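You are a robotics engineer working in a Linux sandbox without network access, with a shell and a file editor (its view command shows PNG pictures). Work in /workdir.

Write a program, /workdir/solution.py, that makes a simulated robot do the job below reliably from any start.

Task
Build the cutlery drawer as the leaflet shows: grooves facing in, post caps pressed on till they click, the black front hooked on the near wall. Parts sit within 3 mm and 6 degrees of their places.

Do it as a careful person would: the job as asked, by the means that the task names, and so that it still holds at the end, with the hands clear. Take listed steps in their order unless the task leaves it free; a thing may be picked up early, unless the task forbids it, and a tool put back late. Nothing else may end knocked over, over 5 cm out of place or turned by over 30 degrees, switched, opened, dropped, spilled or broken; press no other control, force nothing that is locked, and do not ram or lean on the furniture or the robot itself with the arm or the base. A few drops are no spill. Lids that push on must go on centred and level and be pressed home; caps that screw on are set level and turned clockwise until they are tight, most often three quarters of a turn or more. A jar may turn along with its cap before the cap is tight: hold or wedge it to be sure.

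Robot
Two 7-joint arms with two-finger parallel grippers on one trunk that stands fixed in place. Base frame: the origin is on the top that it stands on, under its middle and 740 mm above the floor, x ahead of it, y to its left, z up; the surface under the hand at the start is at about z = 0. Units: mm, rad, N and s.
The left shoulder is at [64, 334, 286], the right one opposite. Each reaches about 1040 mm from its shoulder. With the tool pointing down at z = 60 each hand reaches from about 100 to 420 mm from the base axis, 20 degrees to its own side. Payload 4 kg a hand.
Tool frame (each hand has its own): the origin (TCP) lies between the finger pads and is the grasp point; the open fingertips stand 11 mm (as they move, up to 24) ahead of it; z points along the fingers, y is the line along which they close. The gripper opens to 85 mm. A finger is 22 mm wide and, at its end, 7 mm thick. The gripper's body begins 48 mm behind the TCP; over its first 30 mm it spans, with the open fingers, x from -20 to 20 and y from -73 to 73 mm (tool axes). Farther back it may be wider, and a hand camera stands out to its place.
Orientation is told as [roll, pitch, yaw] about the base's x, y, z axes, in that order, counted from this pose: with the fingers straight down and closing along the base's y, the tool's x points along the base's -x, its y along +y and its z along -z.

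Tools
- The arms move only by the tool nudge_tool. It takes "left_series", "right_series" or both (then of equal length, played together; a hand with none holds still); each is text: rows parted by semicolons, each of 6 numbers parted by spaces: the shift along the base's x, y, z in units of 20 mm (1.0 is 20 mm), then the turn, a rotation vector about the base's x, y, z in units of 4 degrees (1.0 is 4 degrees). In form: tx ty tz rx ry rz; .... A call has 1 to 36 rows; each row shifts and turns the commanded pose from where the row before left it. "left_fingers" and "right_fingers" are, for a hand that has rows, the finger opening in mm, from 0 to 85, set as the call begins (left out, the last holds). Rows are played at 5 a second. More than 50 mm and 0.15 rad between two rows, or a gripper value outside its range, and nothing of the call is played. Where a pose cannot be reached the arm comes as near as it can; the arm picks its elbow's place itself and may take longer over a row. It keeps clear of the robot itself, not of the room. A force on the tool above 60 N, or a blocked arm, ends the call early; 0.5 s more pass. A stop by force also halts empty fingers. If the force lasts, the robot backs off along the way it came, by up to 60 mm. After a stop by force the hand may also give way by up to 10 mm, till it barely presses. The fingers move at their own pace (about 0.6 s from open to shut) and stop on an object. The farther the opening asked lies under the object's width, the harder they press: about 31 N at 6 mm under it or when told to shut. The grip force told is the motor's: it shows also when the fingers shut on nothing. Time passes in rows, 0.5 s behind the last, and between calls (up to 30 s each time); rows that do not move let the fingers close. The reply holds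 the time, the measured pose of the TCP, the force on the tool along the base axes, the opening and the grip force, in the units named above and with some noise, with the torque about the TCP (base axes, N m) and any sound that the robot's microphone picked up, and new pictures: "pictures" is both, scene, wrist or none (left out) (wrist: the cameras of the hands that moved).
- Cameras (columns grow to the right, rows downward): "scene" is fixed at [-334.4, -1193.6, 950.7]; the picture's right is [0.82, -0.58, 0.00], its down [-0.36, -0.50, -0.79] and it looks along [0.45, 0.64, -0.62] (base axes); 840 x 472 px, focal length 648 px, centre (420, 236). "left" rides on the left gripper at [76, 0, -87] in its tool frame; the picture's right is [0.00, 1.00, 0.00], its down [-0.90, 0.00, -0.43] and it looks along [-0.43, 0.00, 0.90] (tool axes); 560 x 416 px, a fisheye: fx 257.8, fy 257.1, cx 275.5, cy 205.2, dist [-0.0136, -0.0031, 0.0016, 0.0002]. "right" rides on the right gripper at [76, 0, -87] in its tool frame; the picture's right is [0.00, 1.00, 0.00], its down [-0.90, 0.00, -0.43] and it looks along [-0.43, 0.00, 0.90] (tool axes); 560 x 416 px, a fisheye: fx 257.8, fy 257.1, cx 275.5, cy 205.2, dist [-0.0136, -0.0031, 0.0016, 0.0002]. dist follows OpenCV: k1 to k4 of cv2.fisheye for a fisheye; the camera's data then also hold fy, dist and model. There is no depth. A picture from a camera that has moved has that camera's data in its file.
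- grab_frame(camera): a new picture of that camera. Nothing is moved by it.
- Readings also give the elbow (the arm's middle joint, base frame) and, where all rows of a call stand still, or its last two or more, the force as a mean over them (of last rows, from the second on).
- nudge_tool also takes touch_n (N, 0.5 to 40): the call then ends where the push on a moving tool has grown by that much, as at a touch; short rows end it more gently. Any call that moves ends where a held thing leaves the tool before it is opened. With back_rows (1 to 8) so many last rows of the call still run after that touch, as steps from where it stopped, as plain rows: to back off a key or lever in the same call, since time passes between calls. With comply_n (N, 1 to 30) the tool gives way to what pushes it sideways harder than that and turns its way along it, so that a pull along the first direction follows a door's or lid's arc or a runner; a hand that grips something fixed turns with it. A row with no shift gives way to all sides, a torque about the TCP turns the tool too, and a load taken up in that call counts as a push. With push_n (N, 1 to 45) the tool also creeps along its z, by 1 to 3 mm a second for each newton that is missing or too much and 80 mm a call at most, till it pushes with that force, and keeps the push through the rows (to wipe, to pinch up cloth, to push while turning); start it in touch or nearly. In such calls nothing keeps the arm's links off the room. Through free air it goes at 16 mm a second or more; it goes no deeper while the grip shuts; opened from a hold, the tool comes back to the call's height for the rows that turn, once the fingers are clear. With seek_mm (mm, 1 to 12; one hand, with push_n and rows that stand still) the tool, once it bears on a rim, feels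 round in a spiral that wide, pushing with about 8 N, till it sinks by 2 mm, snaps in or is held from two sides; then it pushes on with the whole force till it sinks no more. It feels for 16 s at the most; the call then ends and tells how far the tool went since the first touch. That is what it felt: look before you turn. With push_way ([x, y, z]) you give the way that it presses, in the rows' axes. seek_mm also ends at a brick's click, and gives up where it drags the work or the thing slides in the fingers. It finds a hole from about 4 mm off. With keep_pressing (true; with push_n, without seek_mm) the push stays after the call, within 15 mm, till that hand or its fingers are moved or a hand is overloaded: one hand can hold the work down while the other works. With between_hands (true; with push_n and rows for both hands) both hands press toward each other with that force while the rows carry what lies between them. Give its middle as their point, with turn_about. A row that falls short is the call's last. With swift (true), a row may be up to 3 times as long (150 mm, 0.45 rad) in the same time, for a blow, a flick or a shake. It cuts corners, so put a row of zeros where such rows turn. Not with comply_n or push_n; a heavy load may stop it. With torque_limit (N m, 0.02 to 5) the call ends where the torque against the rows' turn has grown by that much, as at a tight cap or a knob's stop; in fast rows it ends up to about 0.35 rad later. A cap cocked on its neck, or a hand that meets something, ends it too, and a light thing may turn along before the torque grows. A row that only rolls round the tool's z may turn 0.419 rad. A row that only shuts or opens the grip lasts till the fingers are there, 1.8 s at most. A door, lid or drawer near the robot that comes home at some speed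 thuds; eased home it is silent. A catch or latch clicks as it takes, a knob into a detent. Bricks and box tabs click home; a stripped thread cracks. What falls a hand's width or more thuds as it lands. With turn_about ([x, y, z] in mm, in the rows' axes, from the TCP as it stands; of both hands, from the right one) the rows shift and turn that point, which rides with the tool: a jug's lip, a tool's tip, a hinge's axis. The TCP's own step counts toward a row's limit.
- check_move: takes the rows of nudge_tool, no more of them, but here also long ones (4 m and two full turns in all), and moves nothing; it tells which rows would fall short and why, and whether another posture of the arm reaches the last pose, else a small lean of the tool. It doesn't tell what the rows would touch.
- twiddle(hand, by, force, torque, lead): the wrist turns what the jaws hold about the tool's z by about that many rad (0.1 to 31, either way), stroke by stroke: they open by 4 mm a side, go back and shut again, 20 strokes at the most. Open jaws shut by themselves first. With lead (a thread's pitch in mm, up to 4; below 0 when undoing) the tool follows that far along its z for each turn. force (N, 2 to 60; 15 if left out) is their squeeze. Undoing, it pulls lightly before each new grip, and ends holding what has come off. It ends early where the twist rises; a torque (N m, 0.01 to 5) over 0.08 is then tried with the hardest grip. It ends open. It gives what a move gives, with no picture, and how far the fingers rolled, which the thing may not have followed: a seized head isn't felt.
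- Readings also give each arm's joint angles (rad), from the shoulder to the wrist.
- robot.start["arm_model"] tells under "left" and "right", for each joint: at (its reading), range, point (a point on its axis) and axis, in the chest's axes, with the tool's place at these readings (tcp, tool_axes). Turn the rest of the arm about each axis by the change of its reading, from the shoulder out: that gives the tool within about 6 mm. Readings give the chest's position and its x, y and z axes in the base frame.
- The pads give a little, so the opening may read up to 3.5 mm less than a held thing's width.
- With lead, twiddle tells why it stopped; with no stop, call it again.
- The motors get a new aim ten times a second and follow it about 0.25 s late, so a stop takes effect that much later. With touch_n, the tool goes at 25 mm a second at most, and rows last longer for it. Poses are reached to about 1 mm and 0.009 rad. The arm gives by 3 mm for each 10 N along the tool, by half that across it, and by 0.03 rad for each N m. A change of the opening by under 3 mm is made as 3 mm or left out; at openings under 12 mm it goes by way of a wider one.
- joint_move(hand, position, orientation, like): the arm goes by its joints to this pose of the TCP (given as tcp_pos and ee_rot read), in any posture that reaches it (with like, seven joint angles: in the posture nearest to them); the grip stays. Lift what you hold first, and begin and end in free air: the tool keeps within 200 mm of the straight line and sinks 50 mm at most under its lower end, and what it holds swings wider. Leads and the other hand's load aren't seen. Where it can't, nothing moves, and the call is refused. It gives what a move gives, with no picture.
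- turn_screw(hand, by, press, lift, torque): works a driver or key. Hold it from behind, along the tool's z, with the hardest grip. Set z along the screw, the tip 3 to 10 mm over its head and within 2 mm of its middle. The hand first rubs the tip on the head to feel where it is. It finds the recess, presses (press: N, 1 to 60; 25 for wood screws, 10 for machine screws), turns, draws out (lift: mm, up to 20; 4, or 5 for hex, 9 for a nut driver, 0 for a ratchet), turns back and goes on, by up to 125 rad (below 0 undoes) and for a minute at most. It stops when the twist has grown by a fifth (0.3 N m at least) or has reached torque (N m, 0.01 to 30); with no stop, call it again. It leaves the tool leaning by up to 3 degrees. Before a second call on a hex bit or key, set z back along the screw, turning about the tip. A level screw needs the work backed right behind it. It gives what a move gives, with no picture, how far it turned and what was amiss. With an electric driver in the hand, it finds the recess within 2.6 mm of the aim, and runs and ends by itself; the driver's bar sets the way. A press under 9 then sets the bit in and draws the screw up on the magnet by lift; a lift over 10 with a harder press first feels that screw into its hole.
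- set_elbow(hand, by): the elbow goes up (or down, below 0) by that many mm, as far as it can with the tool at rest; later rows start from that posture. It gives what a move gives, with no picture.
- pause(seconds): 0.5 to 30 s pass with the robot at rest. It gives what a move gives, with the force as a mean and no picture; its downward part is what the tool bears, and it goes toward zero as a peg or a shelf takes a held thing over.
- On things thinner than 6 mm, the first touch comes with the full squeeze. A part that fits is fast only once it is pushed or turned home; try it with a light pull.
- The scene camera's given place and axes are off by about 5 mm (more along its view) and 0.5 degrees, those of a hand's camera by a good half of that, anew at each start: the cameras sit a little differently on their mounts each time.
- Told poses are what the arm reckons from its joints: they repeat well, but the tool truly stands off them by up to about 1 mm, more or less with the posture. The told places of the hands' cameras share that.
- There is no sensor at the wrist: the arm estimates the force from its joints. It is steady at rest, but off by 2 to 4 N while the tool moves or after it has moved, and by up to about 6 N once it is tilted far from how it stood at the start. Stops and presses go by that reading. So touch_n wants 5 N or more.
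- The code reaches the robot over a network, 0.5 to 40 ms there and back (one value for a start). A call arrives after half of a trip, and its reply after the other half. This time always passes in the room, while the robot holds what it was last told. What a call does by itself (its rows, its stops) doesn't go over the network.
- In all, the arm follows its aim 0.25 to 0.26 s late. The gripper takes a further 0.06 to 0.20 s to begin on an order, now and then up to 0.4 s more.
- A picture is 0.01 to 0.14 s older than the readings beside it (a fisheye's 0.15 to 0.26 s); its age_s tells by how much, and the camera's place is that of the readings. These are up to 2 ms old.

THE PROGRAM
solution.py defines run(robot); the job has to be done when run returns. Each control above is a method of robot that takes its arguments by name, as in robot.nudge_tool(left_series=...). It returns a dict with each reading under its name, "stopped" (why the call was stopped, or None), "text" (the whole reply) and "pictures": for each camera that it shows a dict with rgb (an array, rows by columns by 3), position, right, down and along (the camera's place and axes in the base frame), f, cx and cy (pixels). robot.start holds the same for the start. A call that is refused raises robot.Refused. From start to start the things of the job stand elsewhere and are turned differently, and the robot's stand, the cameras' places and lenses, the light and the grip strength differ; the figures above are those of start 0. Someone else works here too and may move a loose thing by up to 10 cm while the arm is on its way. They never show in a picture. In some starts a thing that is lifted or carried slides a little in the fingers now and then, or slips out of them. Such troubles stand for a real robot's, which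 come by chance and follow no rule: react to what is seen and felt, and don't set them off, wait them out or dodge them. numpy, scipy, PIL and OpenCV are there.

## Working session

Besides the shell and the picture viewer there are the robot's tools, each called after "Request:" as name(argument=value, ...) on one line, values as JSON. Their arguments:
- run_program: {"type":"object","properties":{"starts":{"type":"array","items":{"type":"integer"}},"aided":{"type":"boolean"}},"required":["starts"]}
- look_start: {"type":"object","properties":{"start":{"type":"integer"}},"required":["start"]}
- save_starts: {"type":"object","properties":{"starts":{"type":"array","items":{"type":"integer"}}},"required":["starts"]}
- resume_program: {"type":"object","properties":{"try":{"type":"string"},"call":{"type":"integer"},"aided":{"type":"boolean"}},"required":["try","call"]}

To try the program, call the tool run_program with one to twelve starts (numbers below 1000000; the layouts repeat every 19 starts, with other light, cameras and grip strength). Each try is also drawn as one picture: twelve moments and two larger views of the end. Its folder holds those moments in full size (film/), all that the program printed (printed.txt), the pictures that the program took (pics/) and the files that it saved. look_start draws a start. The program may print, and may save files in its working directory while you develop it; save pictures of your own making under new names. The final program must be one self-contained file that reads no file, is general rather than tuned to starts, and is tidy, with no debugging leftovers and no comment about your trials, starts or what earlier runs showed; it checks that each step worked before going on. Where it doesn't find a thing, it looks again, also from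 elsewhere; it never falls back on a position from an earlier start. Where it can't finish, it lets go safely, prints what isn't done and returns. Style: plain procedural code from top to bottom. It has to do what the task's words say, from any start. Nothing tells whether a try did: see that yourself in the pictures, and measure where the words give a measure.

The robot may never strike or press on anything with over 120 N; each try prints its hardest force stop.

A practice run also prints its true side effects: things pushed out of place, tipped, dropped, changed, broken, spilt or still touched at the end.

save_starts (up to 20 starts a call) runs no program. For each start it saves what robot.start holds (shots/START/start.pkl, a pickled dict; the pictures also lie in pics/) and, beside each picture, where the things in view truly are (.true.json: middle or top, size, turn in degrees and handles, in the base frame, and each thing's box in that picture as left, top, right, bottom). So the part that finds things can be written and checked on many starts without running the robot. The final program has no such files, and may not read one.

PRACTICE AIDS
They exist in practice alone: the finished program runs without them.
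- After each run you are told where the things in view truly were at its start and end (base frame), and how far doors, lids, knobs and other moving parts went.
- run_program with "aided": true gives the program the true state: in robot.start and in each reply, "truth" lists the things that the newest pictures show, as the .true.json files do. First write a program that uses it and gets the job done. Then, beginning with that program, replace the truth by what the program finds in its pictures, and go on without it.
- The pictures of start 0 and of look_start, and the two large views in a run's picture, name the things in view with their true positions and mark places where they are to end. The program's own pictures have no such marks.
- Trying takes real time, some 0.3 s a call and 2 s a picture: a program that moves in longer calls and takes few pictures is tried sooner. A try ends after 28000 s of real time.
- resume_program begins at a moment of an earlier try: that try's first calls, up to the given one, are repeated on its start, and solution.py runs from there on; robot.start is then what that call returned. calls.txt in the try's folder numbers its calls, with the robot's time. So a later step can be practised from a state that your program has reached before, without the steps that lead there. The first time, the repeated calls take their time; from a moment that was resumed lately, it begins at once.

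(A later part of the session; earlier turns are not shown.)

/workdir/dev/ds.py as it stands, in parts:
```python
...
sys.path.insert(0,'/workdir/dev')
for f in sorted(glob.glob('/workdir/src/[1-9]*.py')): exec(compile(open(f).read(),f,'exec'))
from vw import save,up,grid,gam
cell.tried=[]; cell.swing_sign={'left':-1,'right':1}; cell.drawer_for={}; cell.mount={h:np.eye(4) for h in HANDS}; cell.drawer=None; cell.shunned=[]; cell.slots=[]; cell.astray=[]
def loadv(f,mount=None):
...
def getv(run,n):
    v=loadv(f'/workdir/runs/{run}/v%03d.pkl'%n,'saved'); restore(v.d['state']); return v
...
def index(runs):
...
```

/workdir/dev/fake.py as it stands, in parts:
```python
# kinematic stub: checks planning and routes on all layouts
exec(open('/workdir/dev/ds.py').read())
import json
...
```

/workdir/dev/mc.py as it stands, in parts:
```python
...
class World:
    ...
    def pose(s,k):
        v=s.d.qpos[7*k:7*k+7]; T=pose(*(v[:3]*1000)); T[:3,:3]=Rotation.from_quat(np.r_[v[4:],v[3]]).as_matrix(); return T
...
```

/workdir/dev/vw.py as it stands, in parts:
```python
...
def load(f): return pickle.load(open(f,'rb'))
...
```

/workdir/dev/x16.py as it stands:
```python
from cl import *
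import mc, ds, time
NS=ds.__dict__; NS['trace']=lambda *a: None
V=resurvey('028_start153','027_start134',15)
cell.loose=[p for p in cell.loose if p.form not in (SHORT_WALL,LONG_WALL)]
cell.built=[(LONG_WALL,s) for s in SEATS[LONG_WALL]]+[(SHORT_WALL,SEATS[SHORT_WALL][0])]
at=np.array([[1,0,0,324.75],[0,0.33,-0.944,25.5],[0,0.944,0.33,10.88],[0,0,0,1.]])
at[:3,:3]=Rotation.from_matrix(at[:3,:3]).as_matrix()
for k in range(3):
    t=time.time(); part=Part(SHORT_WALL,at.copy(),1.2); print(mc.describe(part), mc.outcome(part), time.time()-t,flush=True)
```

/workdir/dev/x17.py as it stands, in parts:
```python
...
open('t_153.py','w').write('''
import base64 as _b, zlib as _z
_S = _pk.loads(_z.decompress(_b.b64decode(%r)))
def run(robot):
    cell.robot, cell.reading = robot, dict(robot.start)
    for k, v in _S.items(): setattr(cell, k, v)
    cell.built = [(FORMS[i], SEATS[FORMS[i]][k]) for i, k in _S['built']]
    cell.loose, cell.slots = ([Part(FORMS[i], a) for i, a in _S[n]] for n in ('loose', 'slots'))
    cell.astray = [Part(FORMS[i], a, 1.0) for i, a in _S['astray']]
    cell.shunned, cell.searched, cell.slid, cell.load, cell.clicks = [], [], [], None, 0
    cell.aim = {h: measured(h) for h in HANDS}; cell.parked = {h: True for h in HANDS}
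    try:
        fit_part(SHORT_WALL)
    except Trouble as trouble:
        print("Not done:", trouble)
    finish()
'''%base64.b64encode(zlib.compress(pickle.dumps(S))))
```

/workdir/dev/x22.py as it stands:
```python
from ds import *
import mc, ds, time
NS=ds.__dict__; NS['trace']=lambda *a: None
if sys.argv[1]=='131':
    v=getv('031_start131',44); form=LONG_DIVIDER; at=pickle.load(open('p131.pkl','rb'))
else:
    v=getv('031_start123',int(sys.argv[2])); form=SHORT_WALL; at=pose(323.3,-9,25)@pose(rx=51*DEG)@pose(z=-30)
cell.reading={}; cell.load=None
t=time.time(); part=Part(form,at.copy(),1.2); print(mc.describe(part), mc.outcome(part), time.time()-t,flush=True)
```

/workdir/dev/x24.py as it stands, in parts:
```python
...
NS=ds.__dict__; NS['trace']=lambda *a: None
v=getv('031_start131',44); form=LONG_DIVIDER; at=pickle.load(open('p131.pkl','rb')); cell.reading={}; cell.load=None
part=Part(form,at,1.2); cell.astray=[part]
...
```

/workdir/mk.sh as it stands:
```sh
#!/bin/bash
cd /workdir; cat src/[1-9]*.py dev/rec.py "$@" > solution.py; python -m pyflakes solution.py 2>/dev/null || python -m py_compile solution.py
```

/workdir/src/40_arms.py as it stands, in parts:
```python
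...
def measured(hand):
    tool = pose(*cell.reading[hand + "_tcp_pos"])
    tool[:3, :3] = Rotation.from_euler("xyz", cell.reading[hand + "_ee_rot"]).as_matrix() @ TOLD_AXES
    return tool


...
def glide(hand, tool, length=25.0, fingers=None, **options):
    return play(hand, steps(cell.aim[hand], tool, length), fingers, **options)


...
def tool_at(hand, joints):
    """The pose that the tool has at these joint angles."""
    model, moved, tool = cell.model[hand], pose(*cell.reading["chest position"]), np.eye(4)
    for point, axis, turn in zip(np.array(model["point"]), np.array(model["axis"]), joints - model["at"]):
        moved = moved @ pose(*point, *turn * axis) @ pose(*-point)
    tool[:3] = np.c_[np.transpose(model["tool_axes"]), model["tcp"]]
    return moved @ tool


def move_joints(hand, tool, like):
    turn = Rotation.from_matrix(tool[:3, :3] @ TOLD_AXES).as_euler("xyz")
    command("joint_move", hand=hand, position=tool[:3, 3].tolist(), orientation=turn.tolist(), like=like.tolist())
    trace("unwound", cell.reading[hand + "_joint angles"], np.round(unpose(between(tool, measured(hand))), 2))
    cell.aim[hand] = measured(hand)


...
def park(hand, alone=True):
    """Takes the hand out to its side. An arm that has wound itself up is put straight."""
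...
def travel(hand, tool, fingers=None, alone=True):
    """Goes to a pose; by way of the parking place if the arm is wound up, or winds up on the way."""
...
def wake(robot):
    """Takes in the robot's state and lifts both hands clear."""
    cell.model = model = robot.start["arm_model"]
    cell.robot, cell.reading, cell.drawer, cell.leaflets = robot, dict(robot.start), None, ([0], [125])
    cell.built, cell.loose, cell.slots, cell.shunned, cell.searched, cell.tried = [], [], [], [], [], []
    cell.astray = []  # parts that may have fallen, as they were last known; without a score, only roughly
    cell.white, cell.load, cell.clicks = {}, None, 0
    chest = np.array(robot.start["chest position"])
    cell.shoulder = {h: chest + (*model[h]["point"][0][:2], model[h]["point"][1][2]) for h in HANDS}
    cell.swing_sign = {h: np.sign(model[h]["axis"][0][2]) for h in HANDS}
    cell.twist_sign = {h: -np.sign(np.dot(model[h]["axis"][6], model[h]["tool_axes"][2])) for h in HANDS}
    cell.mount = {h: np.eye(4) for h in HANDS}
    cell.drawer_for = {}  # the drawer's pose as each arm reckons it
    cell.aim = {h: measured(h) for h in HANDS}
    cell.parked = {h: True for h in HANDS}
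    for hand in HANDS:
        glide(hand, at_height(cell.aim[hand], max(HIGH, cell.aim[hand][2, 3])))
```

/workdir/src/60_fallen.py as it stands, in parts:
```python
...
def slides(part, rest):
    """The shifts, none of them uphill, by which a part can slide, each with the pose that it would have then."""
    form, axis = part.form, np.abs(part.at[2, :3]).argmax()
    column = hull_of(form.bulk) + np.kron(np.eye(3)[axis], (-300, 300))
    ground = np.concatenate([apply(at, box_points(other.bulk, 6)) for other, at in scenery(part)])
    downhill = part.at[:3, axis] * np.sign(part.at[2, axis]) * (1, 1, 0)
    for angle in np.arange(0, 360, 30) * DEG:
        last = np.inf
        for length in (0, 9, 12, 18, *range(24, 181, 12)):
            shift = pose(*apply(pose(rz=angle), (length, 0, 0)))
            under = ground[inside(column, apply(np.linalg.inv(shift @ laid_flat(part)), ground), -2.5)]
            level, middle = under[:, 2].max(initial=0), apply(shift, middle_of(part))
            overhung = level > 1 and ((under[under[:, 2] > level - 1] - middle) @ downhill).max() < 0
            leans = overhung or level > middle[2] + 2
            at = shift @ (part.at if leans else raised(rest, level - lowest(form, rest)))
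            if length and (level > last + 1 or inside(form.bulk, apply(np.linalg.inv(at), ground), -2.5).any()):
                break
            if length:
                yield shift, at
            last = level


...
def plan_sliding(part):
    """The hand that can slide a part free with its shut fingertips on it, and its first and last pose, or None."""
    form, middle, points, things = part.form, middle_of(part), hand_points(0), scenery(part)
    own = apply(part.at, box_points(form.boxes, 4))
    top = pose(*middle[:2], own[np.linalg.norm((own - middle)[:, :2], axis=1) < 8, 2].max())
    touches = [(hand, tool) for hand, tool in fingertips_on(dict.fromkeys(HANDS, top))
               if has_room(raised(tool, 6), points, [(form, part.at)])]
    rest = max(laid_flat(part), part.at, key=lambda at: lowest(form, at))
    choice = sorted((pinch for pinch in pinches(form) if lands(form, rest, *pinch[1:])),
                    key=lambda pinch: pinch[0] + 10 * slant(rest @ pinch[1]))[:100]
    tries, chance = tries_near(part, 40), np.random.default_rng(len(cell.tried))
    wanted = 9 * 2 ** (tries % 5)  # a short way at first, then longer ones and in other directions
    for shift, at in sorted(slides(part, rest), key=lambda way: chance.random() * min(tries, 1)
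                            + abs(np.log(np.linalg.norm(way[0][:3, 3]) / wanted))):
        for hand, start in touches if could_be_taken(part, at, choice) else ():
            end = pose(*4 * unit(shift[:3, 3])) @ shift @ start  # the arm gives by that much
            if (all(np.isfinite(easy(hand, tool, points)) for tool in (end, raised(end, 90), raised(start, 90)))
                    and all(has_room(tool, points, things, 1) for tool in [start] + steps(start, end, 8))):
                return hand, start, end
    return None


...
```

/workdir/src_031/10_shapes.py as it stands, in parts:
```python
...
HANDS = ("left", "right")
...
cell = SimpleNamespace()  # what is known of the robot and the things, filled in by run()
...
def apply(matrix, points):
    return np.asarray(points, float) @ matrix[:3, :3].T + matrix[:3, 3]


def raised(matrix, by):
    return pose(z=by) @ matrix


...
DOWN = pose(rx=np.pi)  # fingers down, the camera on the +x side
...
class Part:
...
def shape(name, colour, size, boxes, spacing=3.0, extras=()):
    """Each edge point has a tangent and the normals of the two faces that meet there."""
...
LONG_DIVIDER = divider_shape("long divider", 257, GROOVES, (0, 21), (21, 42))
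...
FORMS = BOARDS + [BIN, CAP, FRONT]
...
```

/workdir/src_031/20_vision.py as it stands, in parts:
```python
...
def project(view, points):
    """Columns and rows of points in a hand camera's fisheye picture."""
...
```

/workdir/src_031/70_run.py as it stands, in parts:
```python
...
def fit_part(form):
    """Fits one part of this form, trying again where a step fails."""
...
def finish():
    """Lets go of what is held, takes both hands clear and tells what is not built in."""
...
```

```bash
cd /workdir; sed -i 's/for length in (0, 9, 12, 18, \*range(24, 181, 12)):/for length in (0, 3, 6, 9, 12, 18, *range(24, 181, 12)):/' src/60_fallen.py; sed -i 's/wanted = 9 \* 2 \*\* (tries % 5)/wanted = 12 * 2 ** (tries % 5)/' src/60_fallen.py; cd dev; sed -i "s/cone=\"elliptic\"\/>/cone=\"elliptic\" %s\/>/; s/<geom type=\"plane\" size=\"3 3 1\"\/>'%mu/<geom type=\"plane\" size=\"3 3 1\"\/>'%('impratio=\"30\"'*finger,mu)/" mc.py; grep -n impratio mc.py | cut -c1-260;  (OMP_NUM_THREADS=1 python x22.py 131; OMP_NUM_THREADS=1 python x22.py 131;  OMP_NUM_THREADS=1 python x16.py;  OMP_NUM_THREADS=1 python x22.py 123 45) > o2.txt & (OMP_NUM_THREADS=1 python mc.py 18 24 143 253 101) > o1.txt; wait; cat o1.txt o2.txt
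```

```text
28:        x='<mujoco><option timestep="0.001" cone="elliptic" %s/><default><geom density="600" friction="%g 0.005 0.0001" solref="0.005 0.8"/></default><worldbody><geom type="plane" size="3 3 1"/>'%('impratio="30"'*finger,mu)
18 5 lift clear+slide(13,7>10,1)+clear+slide(0,27>0,18)+rescue cross divider [ -80 -407   14] up [  0  58 -32] moved [] 28s
24 4 lift slide(-13,7>-5,6)+rescue long divider [ 90 324  14] up [  0  56 -34] moved [] 6s
143 6 carry clear+slide(13,7>10,5)+rescue(narrow) cross divider [-26 -94  63] up [-12 -78   0] moved [] 16s
253 3 lift clear+slide(15,0>12,1)+rescue short wall [ -74 -174   18] up [  0 -82   8] moved [] 6s
101 14 carry slide(-76,-44>0,0)+slide(-86,-50>0,0)+slide(-76,-44>0,0)+slide(-111,0>0,0)+slide(-159,0>0,0)+slide(-99,0>0,0)+slide(-76,-44>0,0)+slide(-123,0>0,0)+LOOP front [-193   42   31] up [  0  52 -38] moved [] 52s
long divider [116 295   3] up [  0 -90   0] slide(-13,7>-8,5)+rescue(narrow) 4.589948654174805
long divider [116 295   3] up [  0 -90   0] slide(-13,7>-9,5)+rescue(narrow) 4.63223123550415
short wall [ -66 -172   20] up [ 0 71 19] slide(-15,0>-12,-5)+rescue 5.826713562011719
short wall [ -66 -172   20] up [ 0 71 19] slide(-15,0>-12,-2)+rescue 4.906627416610718
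short wall [ -66 -172   20] up [ 0 71 19] slide(-15,0>-11,-11)+rescue 4.945616960525513
short wall [ -68 -179   25] up [ 0 51 39] clear+clear+clear+slide(15,0>10,-86)+rescue 53.288591146469116
```

```bash
cd /workdir/dev; python - <<'EOF'
from ds import *
import base64, zlib
d=pickle.load(open('/workdir/runs/031_start131/v044.pkl','rb')); S=d['state']; print(d['t'],S['parked'],S['astray2'],S['load'])
L=open('/workdir/runs/031_start131/calls.txt').read().split('\n'); print([l for l in L if l and abs(float(l.split()[1])-d['t'])<3])
s0=pickle.load(open('/workdir/shots/%d/start.pkl'%(131%19),'rb')) if os.path.exists('/workdir/shots/%d/start.pkl'%(131%19)) else None
S['model']=s0['arm_model']; S['swing_sign']={h:np.sign(S['model'][h]['axis'][0][2]) for h in HANDS}; S['chest']=s0['chest position']
S['astray2']=[(FORMS.index(LONG_DIVIDER),pickle.load(open('p131.pkl','rb')))]
open('t_131.py','w').write('''
import base64 as _b, zlib as _z
_S = _pk.loads(_z.decompress(_b.b64decode(%r)))
def run(robot):
    cell.robot, cell.reading = robot, dict(robot.start)
    print([k for k in robot.start])
    for k, v in _S.items(): setattr(cell, k, v)
    cell.built = [(FORMS[i], l) for i, l in _S['built']]
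    cell.loose, cell.slots = ([Part(FORMS[i], a) for i, a in _S[n]] for n in ('loose', 'slots'))
    cell.astray = [Part(FORMS[i], a, 1.0) for i, a in _S['astray2']]
    cell.shunned, cell.searched, cell.tried, cell.load, cell.clicks = [], [], [], None, 0
    cell.aim = {h: measured(h) for h in HANDS}
    try:
        fit_part(LONG_DIVIDER)
    except Trouble as trouble:
        print("Not done:", trouble)
    finish()
    for h, sign in (('left', 1), ('right', -1)):
        q = np.array([-0.103, 0.482, 1.501, 1.401, 2.662, -1.689, -2.81]) * (sign, 1, sign, 1, sign, 1, sign)
        glide(h, raised(cell.aim[h], 50)); now = np.array(cell.reading[h + '_joint angles'])
        try:
            for stop in (np.r_[now[:5], 0.3, now[6]], np.r_[q[:5], -0.3, q[6]], q): move_joints(h, tool_at(h, stop), stop)
            print(h, 'flipped', cell.reading[h + '_joint angles'])
            travel(h, pose(400, 100 * sign, 250) @ DOWN)
            print(h, 'after', cell.reading[h + '_joint angles'], cell.reading['time_s']); park(h)
        except Trouble as trouble: print(h, trouble)
'''%base64.b64encode(zlib.compress(pickle.dumps(S))))
EOF
cd ..; ./mk.sh dev/t_131.py; cd dev; (OMP_NUM_THREADS=1 nohup python fake.py $(seq 0 18) > f_new.txt 2>&1; sed 's#/workdir/src/#/workdir/src_031/#' ds.py > ds_old.py; sed 's#dev/ds.py#dev/ds_old.py#' fake.py > fake_old.py; OMP_NUM_THREADS=1 python fake_old.py $(seq 0 18) > f_old.txt 2>&1 ) > /dev/null 2>&1 &
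cd /workdir/dev; OMP_NUM_THREADS=1 nohup python mc.py 400 700 > mc_c.txt 2>&1 &
```

```text
374.6 {'left': False, 'right': True} [] None
['198 372.2 s nudge_tool', '199 372.9 s nudge_tool', '200 373.8 s nudge_tool', '201 374.6 s nudge_tool']
```

Request:
resume_program(try="031_start131", call=201, aided=true)

```text
start 131: the program ran to its end; ended at 969 s after 194 calls; force stops 0; side effects: none; picture: runs/032_start131/film.png
truly, at the start (base frame, mm): long drawer wall middle [340.0, 495.0, 34.0], turned -90.0 degrees; short drawer wall middle [310.0, -30.0, 34.0], turned 180.0 degrees; drawer bin middle [122.0, 74.0, 28.0], turned -18.0 degrees; long drawer wall middle [395.0, 495.0, 34.0], turned -90.0 degrees; short drawer wall middle [310.0, -74.0, 34.0], turned 180.0 degrees; drawer bin middle [452.0, -292.0, 28.0], turned -74.0 degrees; long divider middle [450.0, 495.0, 25.0], turned -90.0 degrees; cross divider middle [310.0, -118.0, 25.0], turned 0.0 degrees; cross divider middle [310.0, -162.0, 25.0], turned 0.0 degrees; cross divider middle [310.0, -206.0, 25.0], turned 0.0 degrees; hook-on drawer front middle [262.0, 495.0, 44.0], turned -90.0 degrees; post cap middle [223.0, 282.0, 8.0], turned 40.0 degrees; post cap middle [215.0, 230.0, 8.0], turned -7.0 degrees; post cap middle [256.0, 138.0, 8.0], turned -107.0 degrees; post cap middle [216.0, 84.0, 8.0], turned -68.0 degrees; drawer leaflet middle [632.0, 463.0, 133.0], turned -89.0 degrees
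truly, at the end (base frame, mm): long drawer wall middle [300.0, 172.0, 42.0], turned 90.0 degrees; short drawer wall middle [391.0, 41.0, 42.0], turned -180.0 degrees; drawer bin middle [122.0, 74.0, 28.0], turned -18.0 degrees; long drawer wall middle [480.0, 169.0, 42.0], turned -90.0 degrees; short drawer wall middle [390.0, 301.0, 42.0], turned 0.0 degrees; drawer bin middle [452.0, -292.0, 28.0], turned -74.0 degrees; long divider middle [501.0, 472.0, 3.0], turned -88.0 degrees; cross divider middle [310.0, -118.0, 25.0], turned 0.0 degrees; cross divider middle [310.0, -162.0, 25.0], turned 0.0 degrees; cross divider middle [310.0, -206.0, 25.0], turned 0.0 degrees; hook-on drawer front middle [262.0, 495.0, 44.0], turned -90.0 degrees; post cap middle [223.0, 282.0, 8.0], turned 40.0 degrees; post cap middle [215.0, 230.0, 8.0], turned -7.0 degrees; post cap middle [256.0, 138.0, 8.0], turned -107.0 degrees; post cap middle [216.0, 84.0, 8.0], turned -68.0 degrees; side sprayer middle [473.0, 800.0, 73.0], turned -90.0 degrees
['stopped', 'text', 'time_s', 'left_tcp_pos', 'left_ee_rot', 'left_ft_force', 'left_mean force', 'left_moment', 'left_width', 'left_grasp_force', 'left_joint angles', 'left_elbow', 'right_tcp_pos', 'right_ee_rot', 'right_ft_force', 'right_mean force', 'right_moment', 'right_width', 'right_grasp_force', 'right_joint angles', 'right_elbow', "left joints allow a turn about the tool's z of", 'chest position', 'chest axes', 'truth', 'pictures', 'arm_model']
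Setback: the long divider is not in the fingers
Setback: no hand can stand the fallen long divider up
Setback: no hand can stand the fallen long divider up
Setback: no hand can stand the fallen long divider up
Setback: no hand can stand the fallen long divider up
Setback: no hand can stand the fallen long divider up
Setback: no hand can stand the fallen long divider up
Setback: no hand can stand the fallen long divider up
Setback: no hand can stand the fallen long divider up
Setback: no hand can stand the fallen long divider up
Setback: no hand can stand the fallen long divider up
Setback: no hand can stand the fallen long divider up
Not done: no hand can stand the fallen long divider up
Not built in: long divider, cross divider, cross divider, cross divider, bin, bin, post cap, post cap, post cap, post cap, front
left flipped [-0.099, 0.492, 1.518, 1.4, 2.653, -1.695, -2.798]
left after [0.192, 0.349, -0.541, 1.676, 0.194, 1.169, -0.78] 906.6
right flipped [0.101, 0.504, -1.532, 1.4, -2.642, -1.702, 2.787]
right after [0.218, 0.353, -0.513, 1.67, 0.188, 1.175, -0.777] 963.7
```

```bash
cd /workdir; python dev/ev2.py 032_start131 | head -8 | cut -c1-220; awk '/!slide/{n=9} /# rescue/{n=14} n>0{print; n--}' runs/032_start131/log.txt | sed -E 's/ E [0-9]+ J( -?[0-9.]+){7}//' | cut -c1-230 | head -30; grep -n "def close_on" -A16 src/50_steps.py; grep -n "def holds" -A8 src/50_steps.py; cat dev/mc_c.txt | grep -E 'DEAD|LOOP|slide|narrow'; wc -l dev/mc_c.txt
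```

```text
--- 032_start131
4 ld t374: 
   v4 L ld[506 465 2] (0 -90 0) s1.25 T d[0 0 0] t90 z0-6 !slide ld left [506.12 465.14 30.08 2.22 2.22 0] [-13.9 8] 
   v8 L ld[495 471 2] (0 -89 1) s1.21 T d[0 1 0] t90 z0-6 R:ld l42 R:ld r6 <<ld is not in the fingers>> 
   v16 L ld[500 472 2] (0 -90 0) s1.25 T d[0 0 0] t90 z0-6 <<no hand can stand the fallen ld up>> 
   v20 L ld[501 472 2] (0 -90 0) s1.24 T d[0 1 0] t90 z0-6 <<no hand can stand the fallen ld up>> 
   v24 L ld[500 472 2] (0 -90 -0) s1.25 T d[0 1 0] t90 z0-6 <<no hand can stand the fallen ld up>> 
   v28 L ld[500 472 3] (0 -90 0) s1.25 T d[0 1 0] t90 z0-6 <<no hand can stand the fallen ld up>> 
# !slide long divider left [506.12 465.14  30.08   2.22   2.22   0.  ] [-13.9   8. ]
  408.8 l 10 to [390.1 170.4 164.9] err [-0.1 -0.9  0.2] [-0.1  0.   0.2] F [2.3, 0.9, -0.5] M [-0.18, 0.34, -0.04] w 0.0  
  411.4 l 10 to [390.1 170.4 142.6] err [ 0.3 -0.2  0.5] [-0.1 -0.1  0. ] F [0.8, -0.5, 1.0] M [-0.08, 0.2, -0.07] w 0.0  
  413.9 l 10 to [390.1 170.4 120.4] err [ 0.1 -0.   0. ] [-0.  -0.1 -0. ] F [2.0, -1.2, 0.9] M [0.1, 0.15, 0.11] w 0.0  
  417.2 l 10 to [506.1 465.1  90.1] err [-0.2 -0.8  0.3] [-0.  -0.2 -0.3] F [0.6, -0.2, 1.2] M [-0.13, -0.01, 0.01] w 0.0  
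  419.6 l 5 to [506.1 465.1  42.1] err [ 0.1 -0.1  1.1] [-0.  -0.1 -0.3] F [1.3, 0.8, 1.0] M [-0.2, 0.1, 0.05] w 0.0 {'touch_n': 7} 
  422.1 l 9 to [506.1 465.1  24.1] err [ 0.5 -0.2  5.7] [ 0.  -0.1  0.1] F [0.0, 0.5, 2.9] M [-0.16, -0.03, 0.06] w 0.0 {'touch_n': 7} ['stopped in row 9 (left hand): the force on the tool changed by as much as was asked']
  423.6 l 5 to [492.3 473.1  29.8] err [ 3.1 -1.4  0.1] [-0.  -0.6 -0. ] F [3.3, -2.4, 7.5] M [-0.03, -0.02, 0.0] w 0.0 {'push_n': 8, 'push_way': [0, 0, -1], 'touch_n': 20} 
  426.1 l 6 to [494.8 471.7  89.9] err [-3.8  2.6 -3.7] [0.3 0.5 0. ] F [1.4, 0.5, 1.9] M [-0.2, 0.04, -0.02] w 0.0  
# rescue long divider left 42.0 [-28.   -20.01  21.    -1.57  -0.    -0.  ] [283.97 -86.21 209.37  -0.4    0.83  -2.23] 49.0
# rescue long divider right 6.0 [13.26  0.   43.96  3.03  0.   -0.81] [154.86 -89.36   0.02   0.     0.     1.05] 36.0
  447.4 l 4 to [493.9 499.5  68. ] err [ 0.1  0.3 -0. ] [ 0.  -0.1 -0.2] F [0.9, 0.9, 0.8] M [-0.44, -0.02, 0.06] w 49.3  
  450.3 l 12 to [493.9 499.5  23. ] err [0.3 0.2 1.9] [ 0.1  0.  -0.2] F [0.2, -0.1, 5.0] M [-0.1, 0.01, 0.16] w 49.6 {'touch_n': 7} 
  453.0 l 3 to [493.9 499.5  23. ] err [1.5 0.7 5.7] [ 0.  -0.6  0. ] F [0.5, -0.2, 2.9] M [-0.16, 0.21, -0.04] w 34.5  ['stopped in row 3 (left hand): the held thing left the tool']
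  454.5 l 5 to [495.4 500.2  53.7] err [ 0.6  0.4 -0.1] [-0. -0.  0.] F [0.4, 0.1, 1.0] M [-0.23, 0.17, 0.06] w 34.5 {'touch_n': 12} 
# TROUBLE the long divider is not in the fingers
# LOST [498. 472.  28.]
  455.9 l 3 to [496.  500.6  53.6] err [0. 0. 0.] [-0. -0.  0.] F [0.5, -0.2, 1.1] M [-0.18, 0.19, 0.05] w 49.3  
  457.2 l 4 to [495.5 500.6  98.6] err [ 0.5 -0.1 -0.7] [ 0.  -0.1  0. ] F [2.1, -0.6, 0.5] M [-0.1, 0.29, -0.07] w 49.3  
  458.3 l 3 to [496.  500.5 130. ] err [0.2 0.2 0.1] [ 0.  -0.   0.1] F [1.3, -0.2, 0.6] M [-0.17, -0.01, -0.02] w 49.3  
  460.8 l 9 to [390.1 170.4 130. ] err [-0.8 -0.  -0.8] [0.1 0.  0. ] F [0.2, -0.1, 0.4] M [-0.14, 0.12, 0.06] w 85.3  
  463.3 l 9 to [406.4 205.5 250. ] err [-0.2  1.   0.2] [-0.1  0.2  0.1] F [2.5, -0.7, -0.2] M [0.0, 0.33, 0.06] w 85.3  
  466.1 l 8 to [537.1 486.2 250. ] err [-0.6 -0.2  0. ] [-0.   0.2 -0. ] F [0.4, 0.0, 1.2] M [-0.19, -0.08, 0.09] w 85.3  
  view 9 look_round 
245:def close_on(load):
246-    """Shuts the fingers on a part. Its plan becomes the load, and tells how the part is held."""
247-    hand = load.hand
248-    play(hand, [cell.aim[hand]] * 3, max(0, load.width - 8))
249-    miss = unpose(between(load.part.at @ load.grip, measured(hand))) * (1, 0, 1, 0, 1, 0)  # the jaws centre it sideways
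250-    load.held = np.linalg.inv(load.grip @ pose(*miss))
251-    load.origin, cell.load = measured(hand) @ load.held, load
252-    cell.loose, cell.astray = ([part for part in parts if part is not load.part] for parts in (cell.loose, cell.astray))
253-
254-
255-def reach_in(plan):
256-    """Moves the open hand the last of the way to a part. Returns whether it got there; if not, it has drawn back."""
257-    hand, start, tool = plan.hand, cell.aim[plan.hand], plan.part.at @ plan.grip
258-    if not glide(hand, tool, 4, touch_n=7):
259-        return True
260-    there = between(measured(hand), tool)[2, 3] < 4  # the fingertips may touch what the part stands on or beside
261-    glide(hand, backed(measured(hand), 1) if there else start, 10)
279:def holds(load):
280-    return abs(opening(load.hand) - load.width) < min(3.6, 0.6 * load.width)
281-
282-
283-def carry(load, poses, **options):
284-    """Moves the hand that has a load, and checks that it still has it."""
285-    stopped = play(load.hand, poses, **options)
286-    if not holds(load):
287-        raise Trouble("the %s is not in the fingers" % load.form.name)
401 10 carry DEAD post cap [ 68 107  20] up [ 0  0 90] moved [] 47s
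415 11 carry DEAD post cap [  29 -108   20] up [  0   0 -90] moved [] 85s
416 0 lift clear+rescue(narrow) long wall [ 28 328  21] up [ 0 81  9] moved ['long divider'] 4s
421 2 lift clear+clear+slide(15,0>12,0)+rescue short wall [ -77 -173   19] up [  0 -83   7] moved [] 6s
435 11 carry slide(-7,-13>0,-1)+rescue(narrow) post cap [ 36 -86  24] up [-32  58   0] moved [] 19s
439 14 carry rescue(narrow) front [-192  214   31] up [  0  52 -38] moved [] 4s
446 10 carry slide(0,-15>0,-11)+rescue(narrow) post cap [ 32 101  19] up [ 0  0 90] moved [] 29s
485 8 carry rescue(narrow) bin [  70 -210   27] up [ 0 90  0] moved [] 1s
514 10 carry DEAD post cap [ 56 112  20] up [ 0  0 90] moved [] 59s
525 11 carry slide(-13,-7>-21,-7)+rescue(narrow) post cap [-19 -86  24] up [-90   0   0] moved [] 43s
534 7 carry clear+slide(-13,-24>-12,-20)+rescue(narrow) cross divider [ -39 -175   17] up [ 0 90  0] moved [] 66s
542 14 carry slide(-76,-44>0,0)+slide(-76,-43>0,0)+slide(-76,-44>0,0)+slide(-62,-107>0,0)+slide(-92,-159>0,0)+slide(-76,-43>0,0)+slide(-86,-50>0,0)+slide(-86,-50>0,0)+LOOP front [-200   61   30] up [  0  52 -38] moved [] 57s
546 11 carry slide(10,19>17,10)+slide(-21,0>-8,9)+rescue(narrow) post cap [ -38 -111   26] up [ 45   0 -45] moved [] 87s
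556 10 carry DEAD post cap [65 87 20] up [  0   0 -90] moved [] 84s
565 7 carry clear+clear+slide(-15,0>-6,-4)+slide(-21,0>0,0)+slide(-21,0>0,0)+slide(-21,0>0,0)+slide(-21,0>0,0)+slide(-21,0>0,0)+LOOP cross divider [ -55 -154   19] up [  0 -33  57] moved [] 214s
568 11 carry DEAD post cap [  70 -110   24] up [-34 -56   0] moved [] 63s
578 5 carry clear+DEAD cross divider [ -63 -298   33] up [  0 -34  56] moved ['cross divider'] 60s
584 14 carry rescue(narrow) front [-119   55   96] up [40 50  0] moved [] 2s
588 14 lift slide(-7,13>0,0)+slide(-24,-13>0,0)+slide(-45,-25>0,0)+slide(0,123>6,41)+slide(-13,7>0,0)+slide(-13,24>0,0)+slide(-25,45>0,0)+slide(-49,86>0,0)+LOOP front [-204  339   31] up [  0  52 -38] moved [] 123s
598 14 lift rescue(narrow) front [-200  322   30] up [  0  52 -38] moved [] 3s
613 12 carry rescue(narrow) post cap [-15  98  25] up [ 32 -58   0] moved [] 23s
622 2 lift clear+rescue(narrow) short wall [ -78 -219   32] up [ 0 50 40] moved ['short wall'] 15s
630 8 carry rescue(narrow) bin [   8 -177   36] up [ 12 -78   0] moved [] 1s
631 13 carry rescue(narrow) post cap [-135 -135    8] up [ 0  0 90] moved [] 4s
652 10 carry DEAD post cap [-34  28  22] up [ 0  0 90] moved [] 90s
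659 0 lift clear+rescue(narrow) long wall [-27 322  24] up [ 0 74 16] moved ['long wall'] 3s
664 11 carry DEAD post cap [  57 -105   19] up [ 0  0 90] moved [] 39s
672 9 carry rescue(narrow) bin [  57 -232   28] up [ 0 90  0] moved [] 1s
681 7 carry rescue(narrow) cross divider [  3 -15  66] up [-30 -58   9] moved [] 1s
682 6 carry slide(-39,0>0,0)+DEAD cross divider [ -36 -157   18] up [  0 -41  49] moved [] 102s
300 dev/mc_c.txt
```

```bash
cd /workdir; sed -n 155,166p src/10_shapes.py; grep -n "^RAILS" -A3 src/10_shapes.py; grep -v built dev/f_new.txt | sed 's/cpu.*//' > /tmp/a; grep -v built dev/f_old.txt | sed 's/cpu.*//' > /tmp/b; wc -l /tmp/a /tmp/b; diff /tmp/a /tmp/b; grep -c "drawer is built" dev/f_new.txt; cd dev; python - <<'EOF'
from ds import *
v=getv('031_start131',44); V=[getv('031_start131',n) for n in (41,42,43,44)]
ims=[]
for v in V[2:]:
    g=np.stack(np.meshgrid(np.arange(150,-60,-0.5),np.arange(420,230,-0.5),indexing='ij'),-1); P=apply(cell.drawer,np.concatenate([g,np.full(g.shape[:2]+(1,),4.)],-1).reshape(-1,3))
    u=project(v,P).reshape(*g.shape).astype(np.float32); im=cv2.remap(v.u8,u[...,0],u[...,1],cv2.INTER_CUBIC).copy()
    for x in (85,65): cv2.line(im,(0,(150-x)*2),(40,(150-x)*2),(255,0,255),1)
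    ims.append(im)
cv2.imwrite('o.png',np.hstack(ims)[...,::-1])
EOF
```

```text
    return shape(name, "brown", (length, 6, 42), boxes)


def rails_shape(form):
    """The stretch of a rack's two rails in which a part of this form stands."""
    gauge, reach = (50, 25) if form.size[0] < 200 else (40, 25 if form.size[1] < 10 else 38)
    return shape("rails", "pale", (2 * gauge + 20, 2 * reach, RAIL - RACK),
                 [(x - 10, x + 10, -reach, reach, -RACK, RAIL - RACK) for x in (-gauge, gauge)], 20.0)


def bin_shape():
    boxes = [(-39.5, 39.5, y, y + 3, 0, 56) for y in (-27.5, 24.5)]
221:RAILS = {form: rails_shape(form) for form in BOARDS + [FRONT]}
222-SEATS = {  # the leaflet's steps in order, in the drawer's frame
223-    LONG_WALL: [pose(90, 0, FLOOR, rz=np.pi / 2), pose(-90, 0, FLOOR, rz=-np.pi / 2)],
224-    SHORT_WALL: [pose(0, 130, FLOOR, rz=np.pi), pose(0, -130, FLOOR)],
  49 /tmp/a
  19 /tmp/b
  68 total
3c3
< 2 r0 l0 r0 r5 r0 r2 r2 r2 r2 r0 l16 r24 l9 r16 l0 | t 693 
---
> 2 r0 l0 r0 r5 r0 r2 r2 r2 r2 r0 l16 r24 l9 r16 l0 | t 677 
11c11
< 10 l0 l0 l0 l0 l0 l5 l5 l5 l0 r0 l16 r0 r5 r0 l0 | t 643 
---
> 10 l0 l0 l0 l0 l0 l5 l5 l5 l0 r0 l16 r0 r5 r0 l0 | t 642 
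14c14
< 13 l0 l0 l0 l0 l0 l5 l5 l5 l0 r0 l5 r5 r9 r0 l0 | t 643 
---
> 13 l0 l0 l0 l0 l0 l5 l5 l5 l0 r0 l5 r5 r9 r0 l0 | t 642 
16c16
< 15 r0 l0 r0 r5 r0 r2 r2 r2 r2 r0 l16 r16 l0 r24 l0 | t 679 
---
> 15 r0 l0 r0 r5 r0 r2 r2 r2 r2 r0 l16 r9 l0 r24 l0 | t 678 
19,49c19
< Setback: no hand can take the post cap straight to its place
< Traceback (most recent call last):
<   File "/workdir/dev/fake.py", line 65, in <module>
<     for k in map(int,sys.argv[1:]): simulate(k)
<                                     ~~~~~~~~^^^
<   File "/workdir/dev/fake.py", line 63, in simulate
<     r=Fake(k); t0=time.time(); run(r); print(k,' '.join(OUT),'| t %d 
<                                ~~~^^^
<   File "/workdir/src/70_run.py", line 99, in run
<     fit_part(form)
<     ~~~~~~~~^^^^^^
<   File "/workdir/src/70_run.py", line 57, in fit_part
<     recover(form, trouble, attempt)
<     ~~~~~~~^^^^^^^^^^^^^^^^^^^^^^^^
<   File "/workdir/src/70_run.py", line 47, in recover
<     retrieve()
<     ~~~~~~~~^^
<   File "/workdir/src/60_fallen.py", line 577, in retrieve
<     part = locate(lost)
<   File "/workdir/src/60_fallen.py", line 206, in locate
<     for middle in places_to_look(lost):
<                   ~~~~~~~~~~~~~~^^^^^^
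<   File "/workdir/src/60_fallen.py", line 196, in places_to_look
<     maps = colour_maps(lost.form, look_round(middle, 60, 250, np.arange(4) * np.pi / 2))
<   File "/workdir/src/60_fallen.py", line 70, in colour_maps
<     return [(view, unexplained(view, form)) for view in views]
<                    ~~~~~~~~~~~^^^^^^^^^^^^
<   File "/workdir/src/60_fallen.py", line 19, in unexplained
<     clear = np.zeros(view.rgb.shape[:2], np.uint8)
<                      ^^^^^^^^
< AttributeError: 'types.SimpleNamespace' object has no attribute 'rgb'
---
> 18 r0 l0 r0 r5 r0 r2 r2 r2 r2 r0 l9 r9 l16 r16 l0 | t 676 
18
```

View /workdir/dev/o.png

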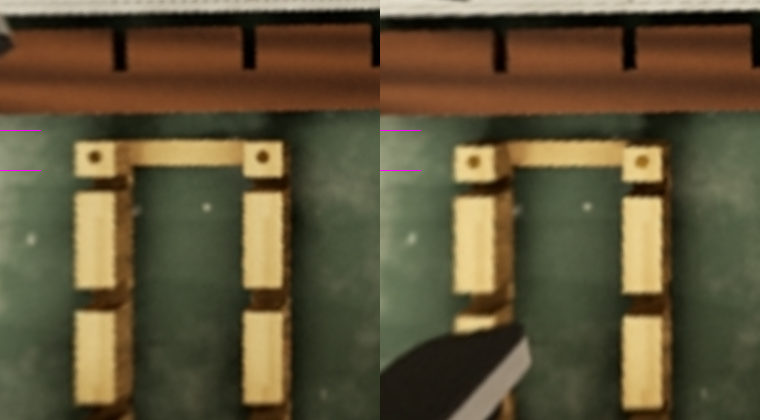

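```bash
cd /workdir && ls && cat mk.sh mk_final.sh && diff src_031/40_arms.py src/40_arms.py
```

```text
__pycache__
dev
log.txt
mk.sh
mk_final.sh
pics
runs
shots
solution.py
src
src_012
src_014
src_015
src_016
src_019
src_020
src_022
src_023
src_024
src_025
src_027
src_028
src_031
start0
tab.py
#!/bin/bash
cd /workdir; cat src/[1-9]*.py dev/rec.py "$@" > solution.py; python -m pyflakes solution.py 2>/dev/null || python -m py_compile solution.py
#!/bin/bash
cd /workdir; cat src/[1-9]*.py | grep -v -E '^\s*(for plan in plans: )?trace\(' > ${1:-solution.py}; python -m pyflakes ${1:-solution.py} 2>/dev/null || python -m py_compile ${1:-solution.py}
35c35
<               (20, half + 33, lead - 46), (20, elbows, -58 - width / 3), (20, elbows, -95)]
---
>               *np.linspace((20, half + 33, lead - 46), (20, elbows, -58 - width / 3), 4), (20, elbows, -95)]
266a267,282
> def tool_at(hand, joints):
>     """The pose that the tool has at these joint angles."""
>     model, moved, tool = cell.model[hand], pose(*cell.reading["chest position"]), np.eye(4)
>     for point, axis, turn in zip(np.array(model["point"]), np.array(model["axis"]), joints - model["at"]):
>         moved = moved @ pose(*point, *turn * axis) @ pose(*-point)
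>     tool[:3] = np.c_[np.transpose(model["tool_axes"]), model["tcp"]]
>     return moved @ tool
> 
> 
> def move_joints(hand, tool, like):
>     turn = Rotation.from_matrix(tool[:3, :3] @ TOLD_AXES).as_euler("xyz")
>     command("joint_move", hand=hand, position=tool[:3, 3].tolist(), orientation=turn.tolist(), like=like.tolist())
>     trace("unwound", cell.reading[hand + "_joint angles"], np.round(unpose(between(tool, measured(hand))), 2))
>     cell.aim[hand] = measured(hand)
> 
> 
273,278c289,295
<     like = np.array([bearing * cell.swing_sign[hand], 0.25, 0, 1.3, 0, 1.6, 0])
<     turn = Rotation.from_matrix(tool[:3, :3] @ TOLD_AXES).as_euler("xyz")
<     trace("unwind", cell.reading[hand + "_joint angles"], np.round(measured(hand)[:3, 3]), bool(cell.load))
<     command("joint_move", hand=hand, position=tool[:3, 3].tolist(), orientation=turn.tolist(), like=like.tolist())
<     trace("unwound", cell.reading[hand + "_joint angles"], np.round(unpose(between(tool, measured(hand))), 2))
<     cell.aim[hand] = measured(hand)
---
>     plain = np.array([bearing * cell.swing_sign[hand], 0.25, 0, 1.3, 0, 1.6, 0])
>     joints = np.array(cell.reading[hand + "_joint angles"])
>     trace("unwind", joints, np.round(measured(hand)[:3, 3]), bool(cell.load))
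>     if joints[5] < 0:  # the wrist has flipped: it is swung out straight, and rolled back there
>         for stop in (np.r_[joints[:5], -0.3, joints[6]], np.r_[plain[:5], 0.3, plain[6]]):
>             move_joints(hand, tool_at(hand, stop), stop)
>     move_joints(hand, tool, plain)
315c332
<     model = robot.start["arm_model"]
---
>     cell.model = model = robot.start["arm_model"]
317c334
<     cell.built, cell.loose, cell.slots, cell.shunned, cell.searched, cell.slid = [], [], [], [], [], []
---
>     cell.built, cell.loose, cell.slots, cell.shunned, cell.searched, cell.tried = [], [], [], [], [], []
```

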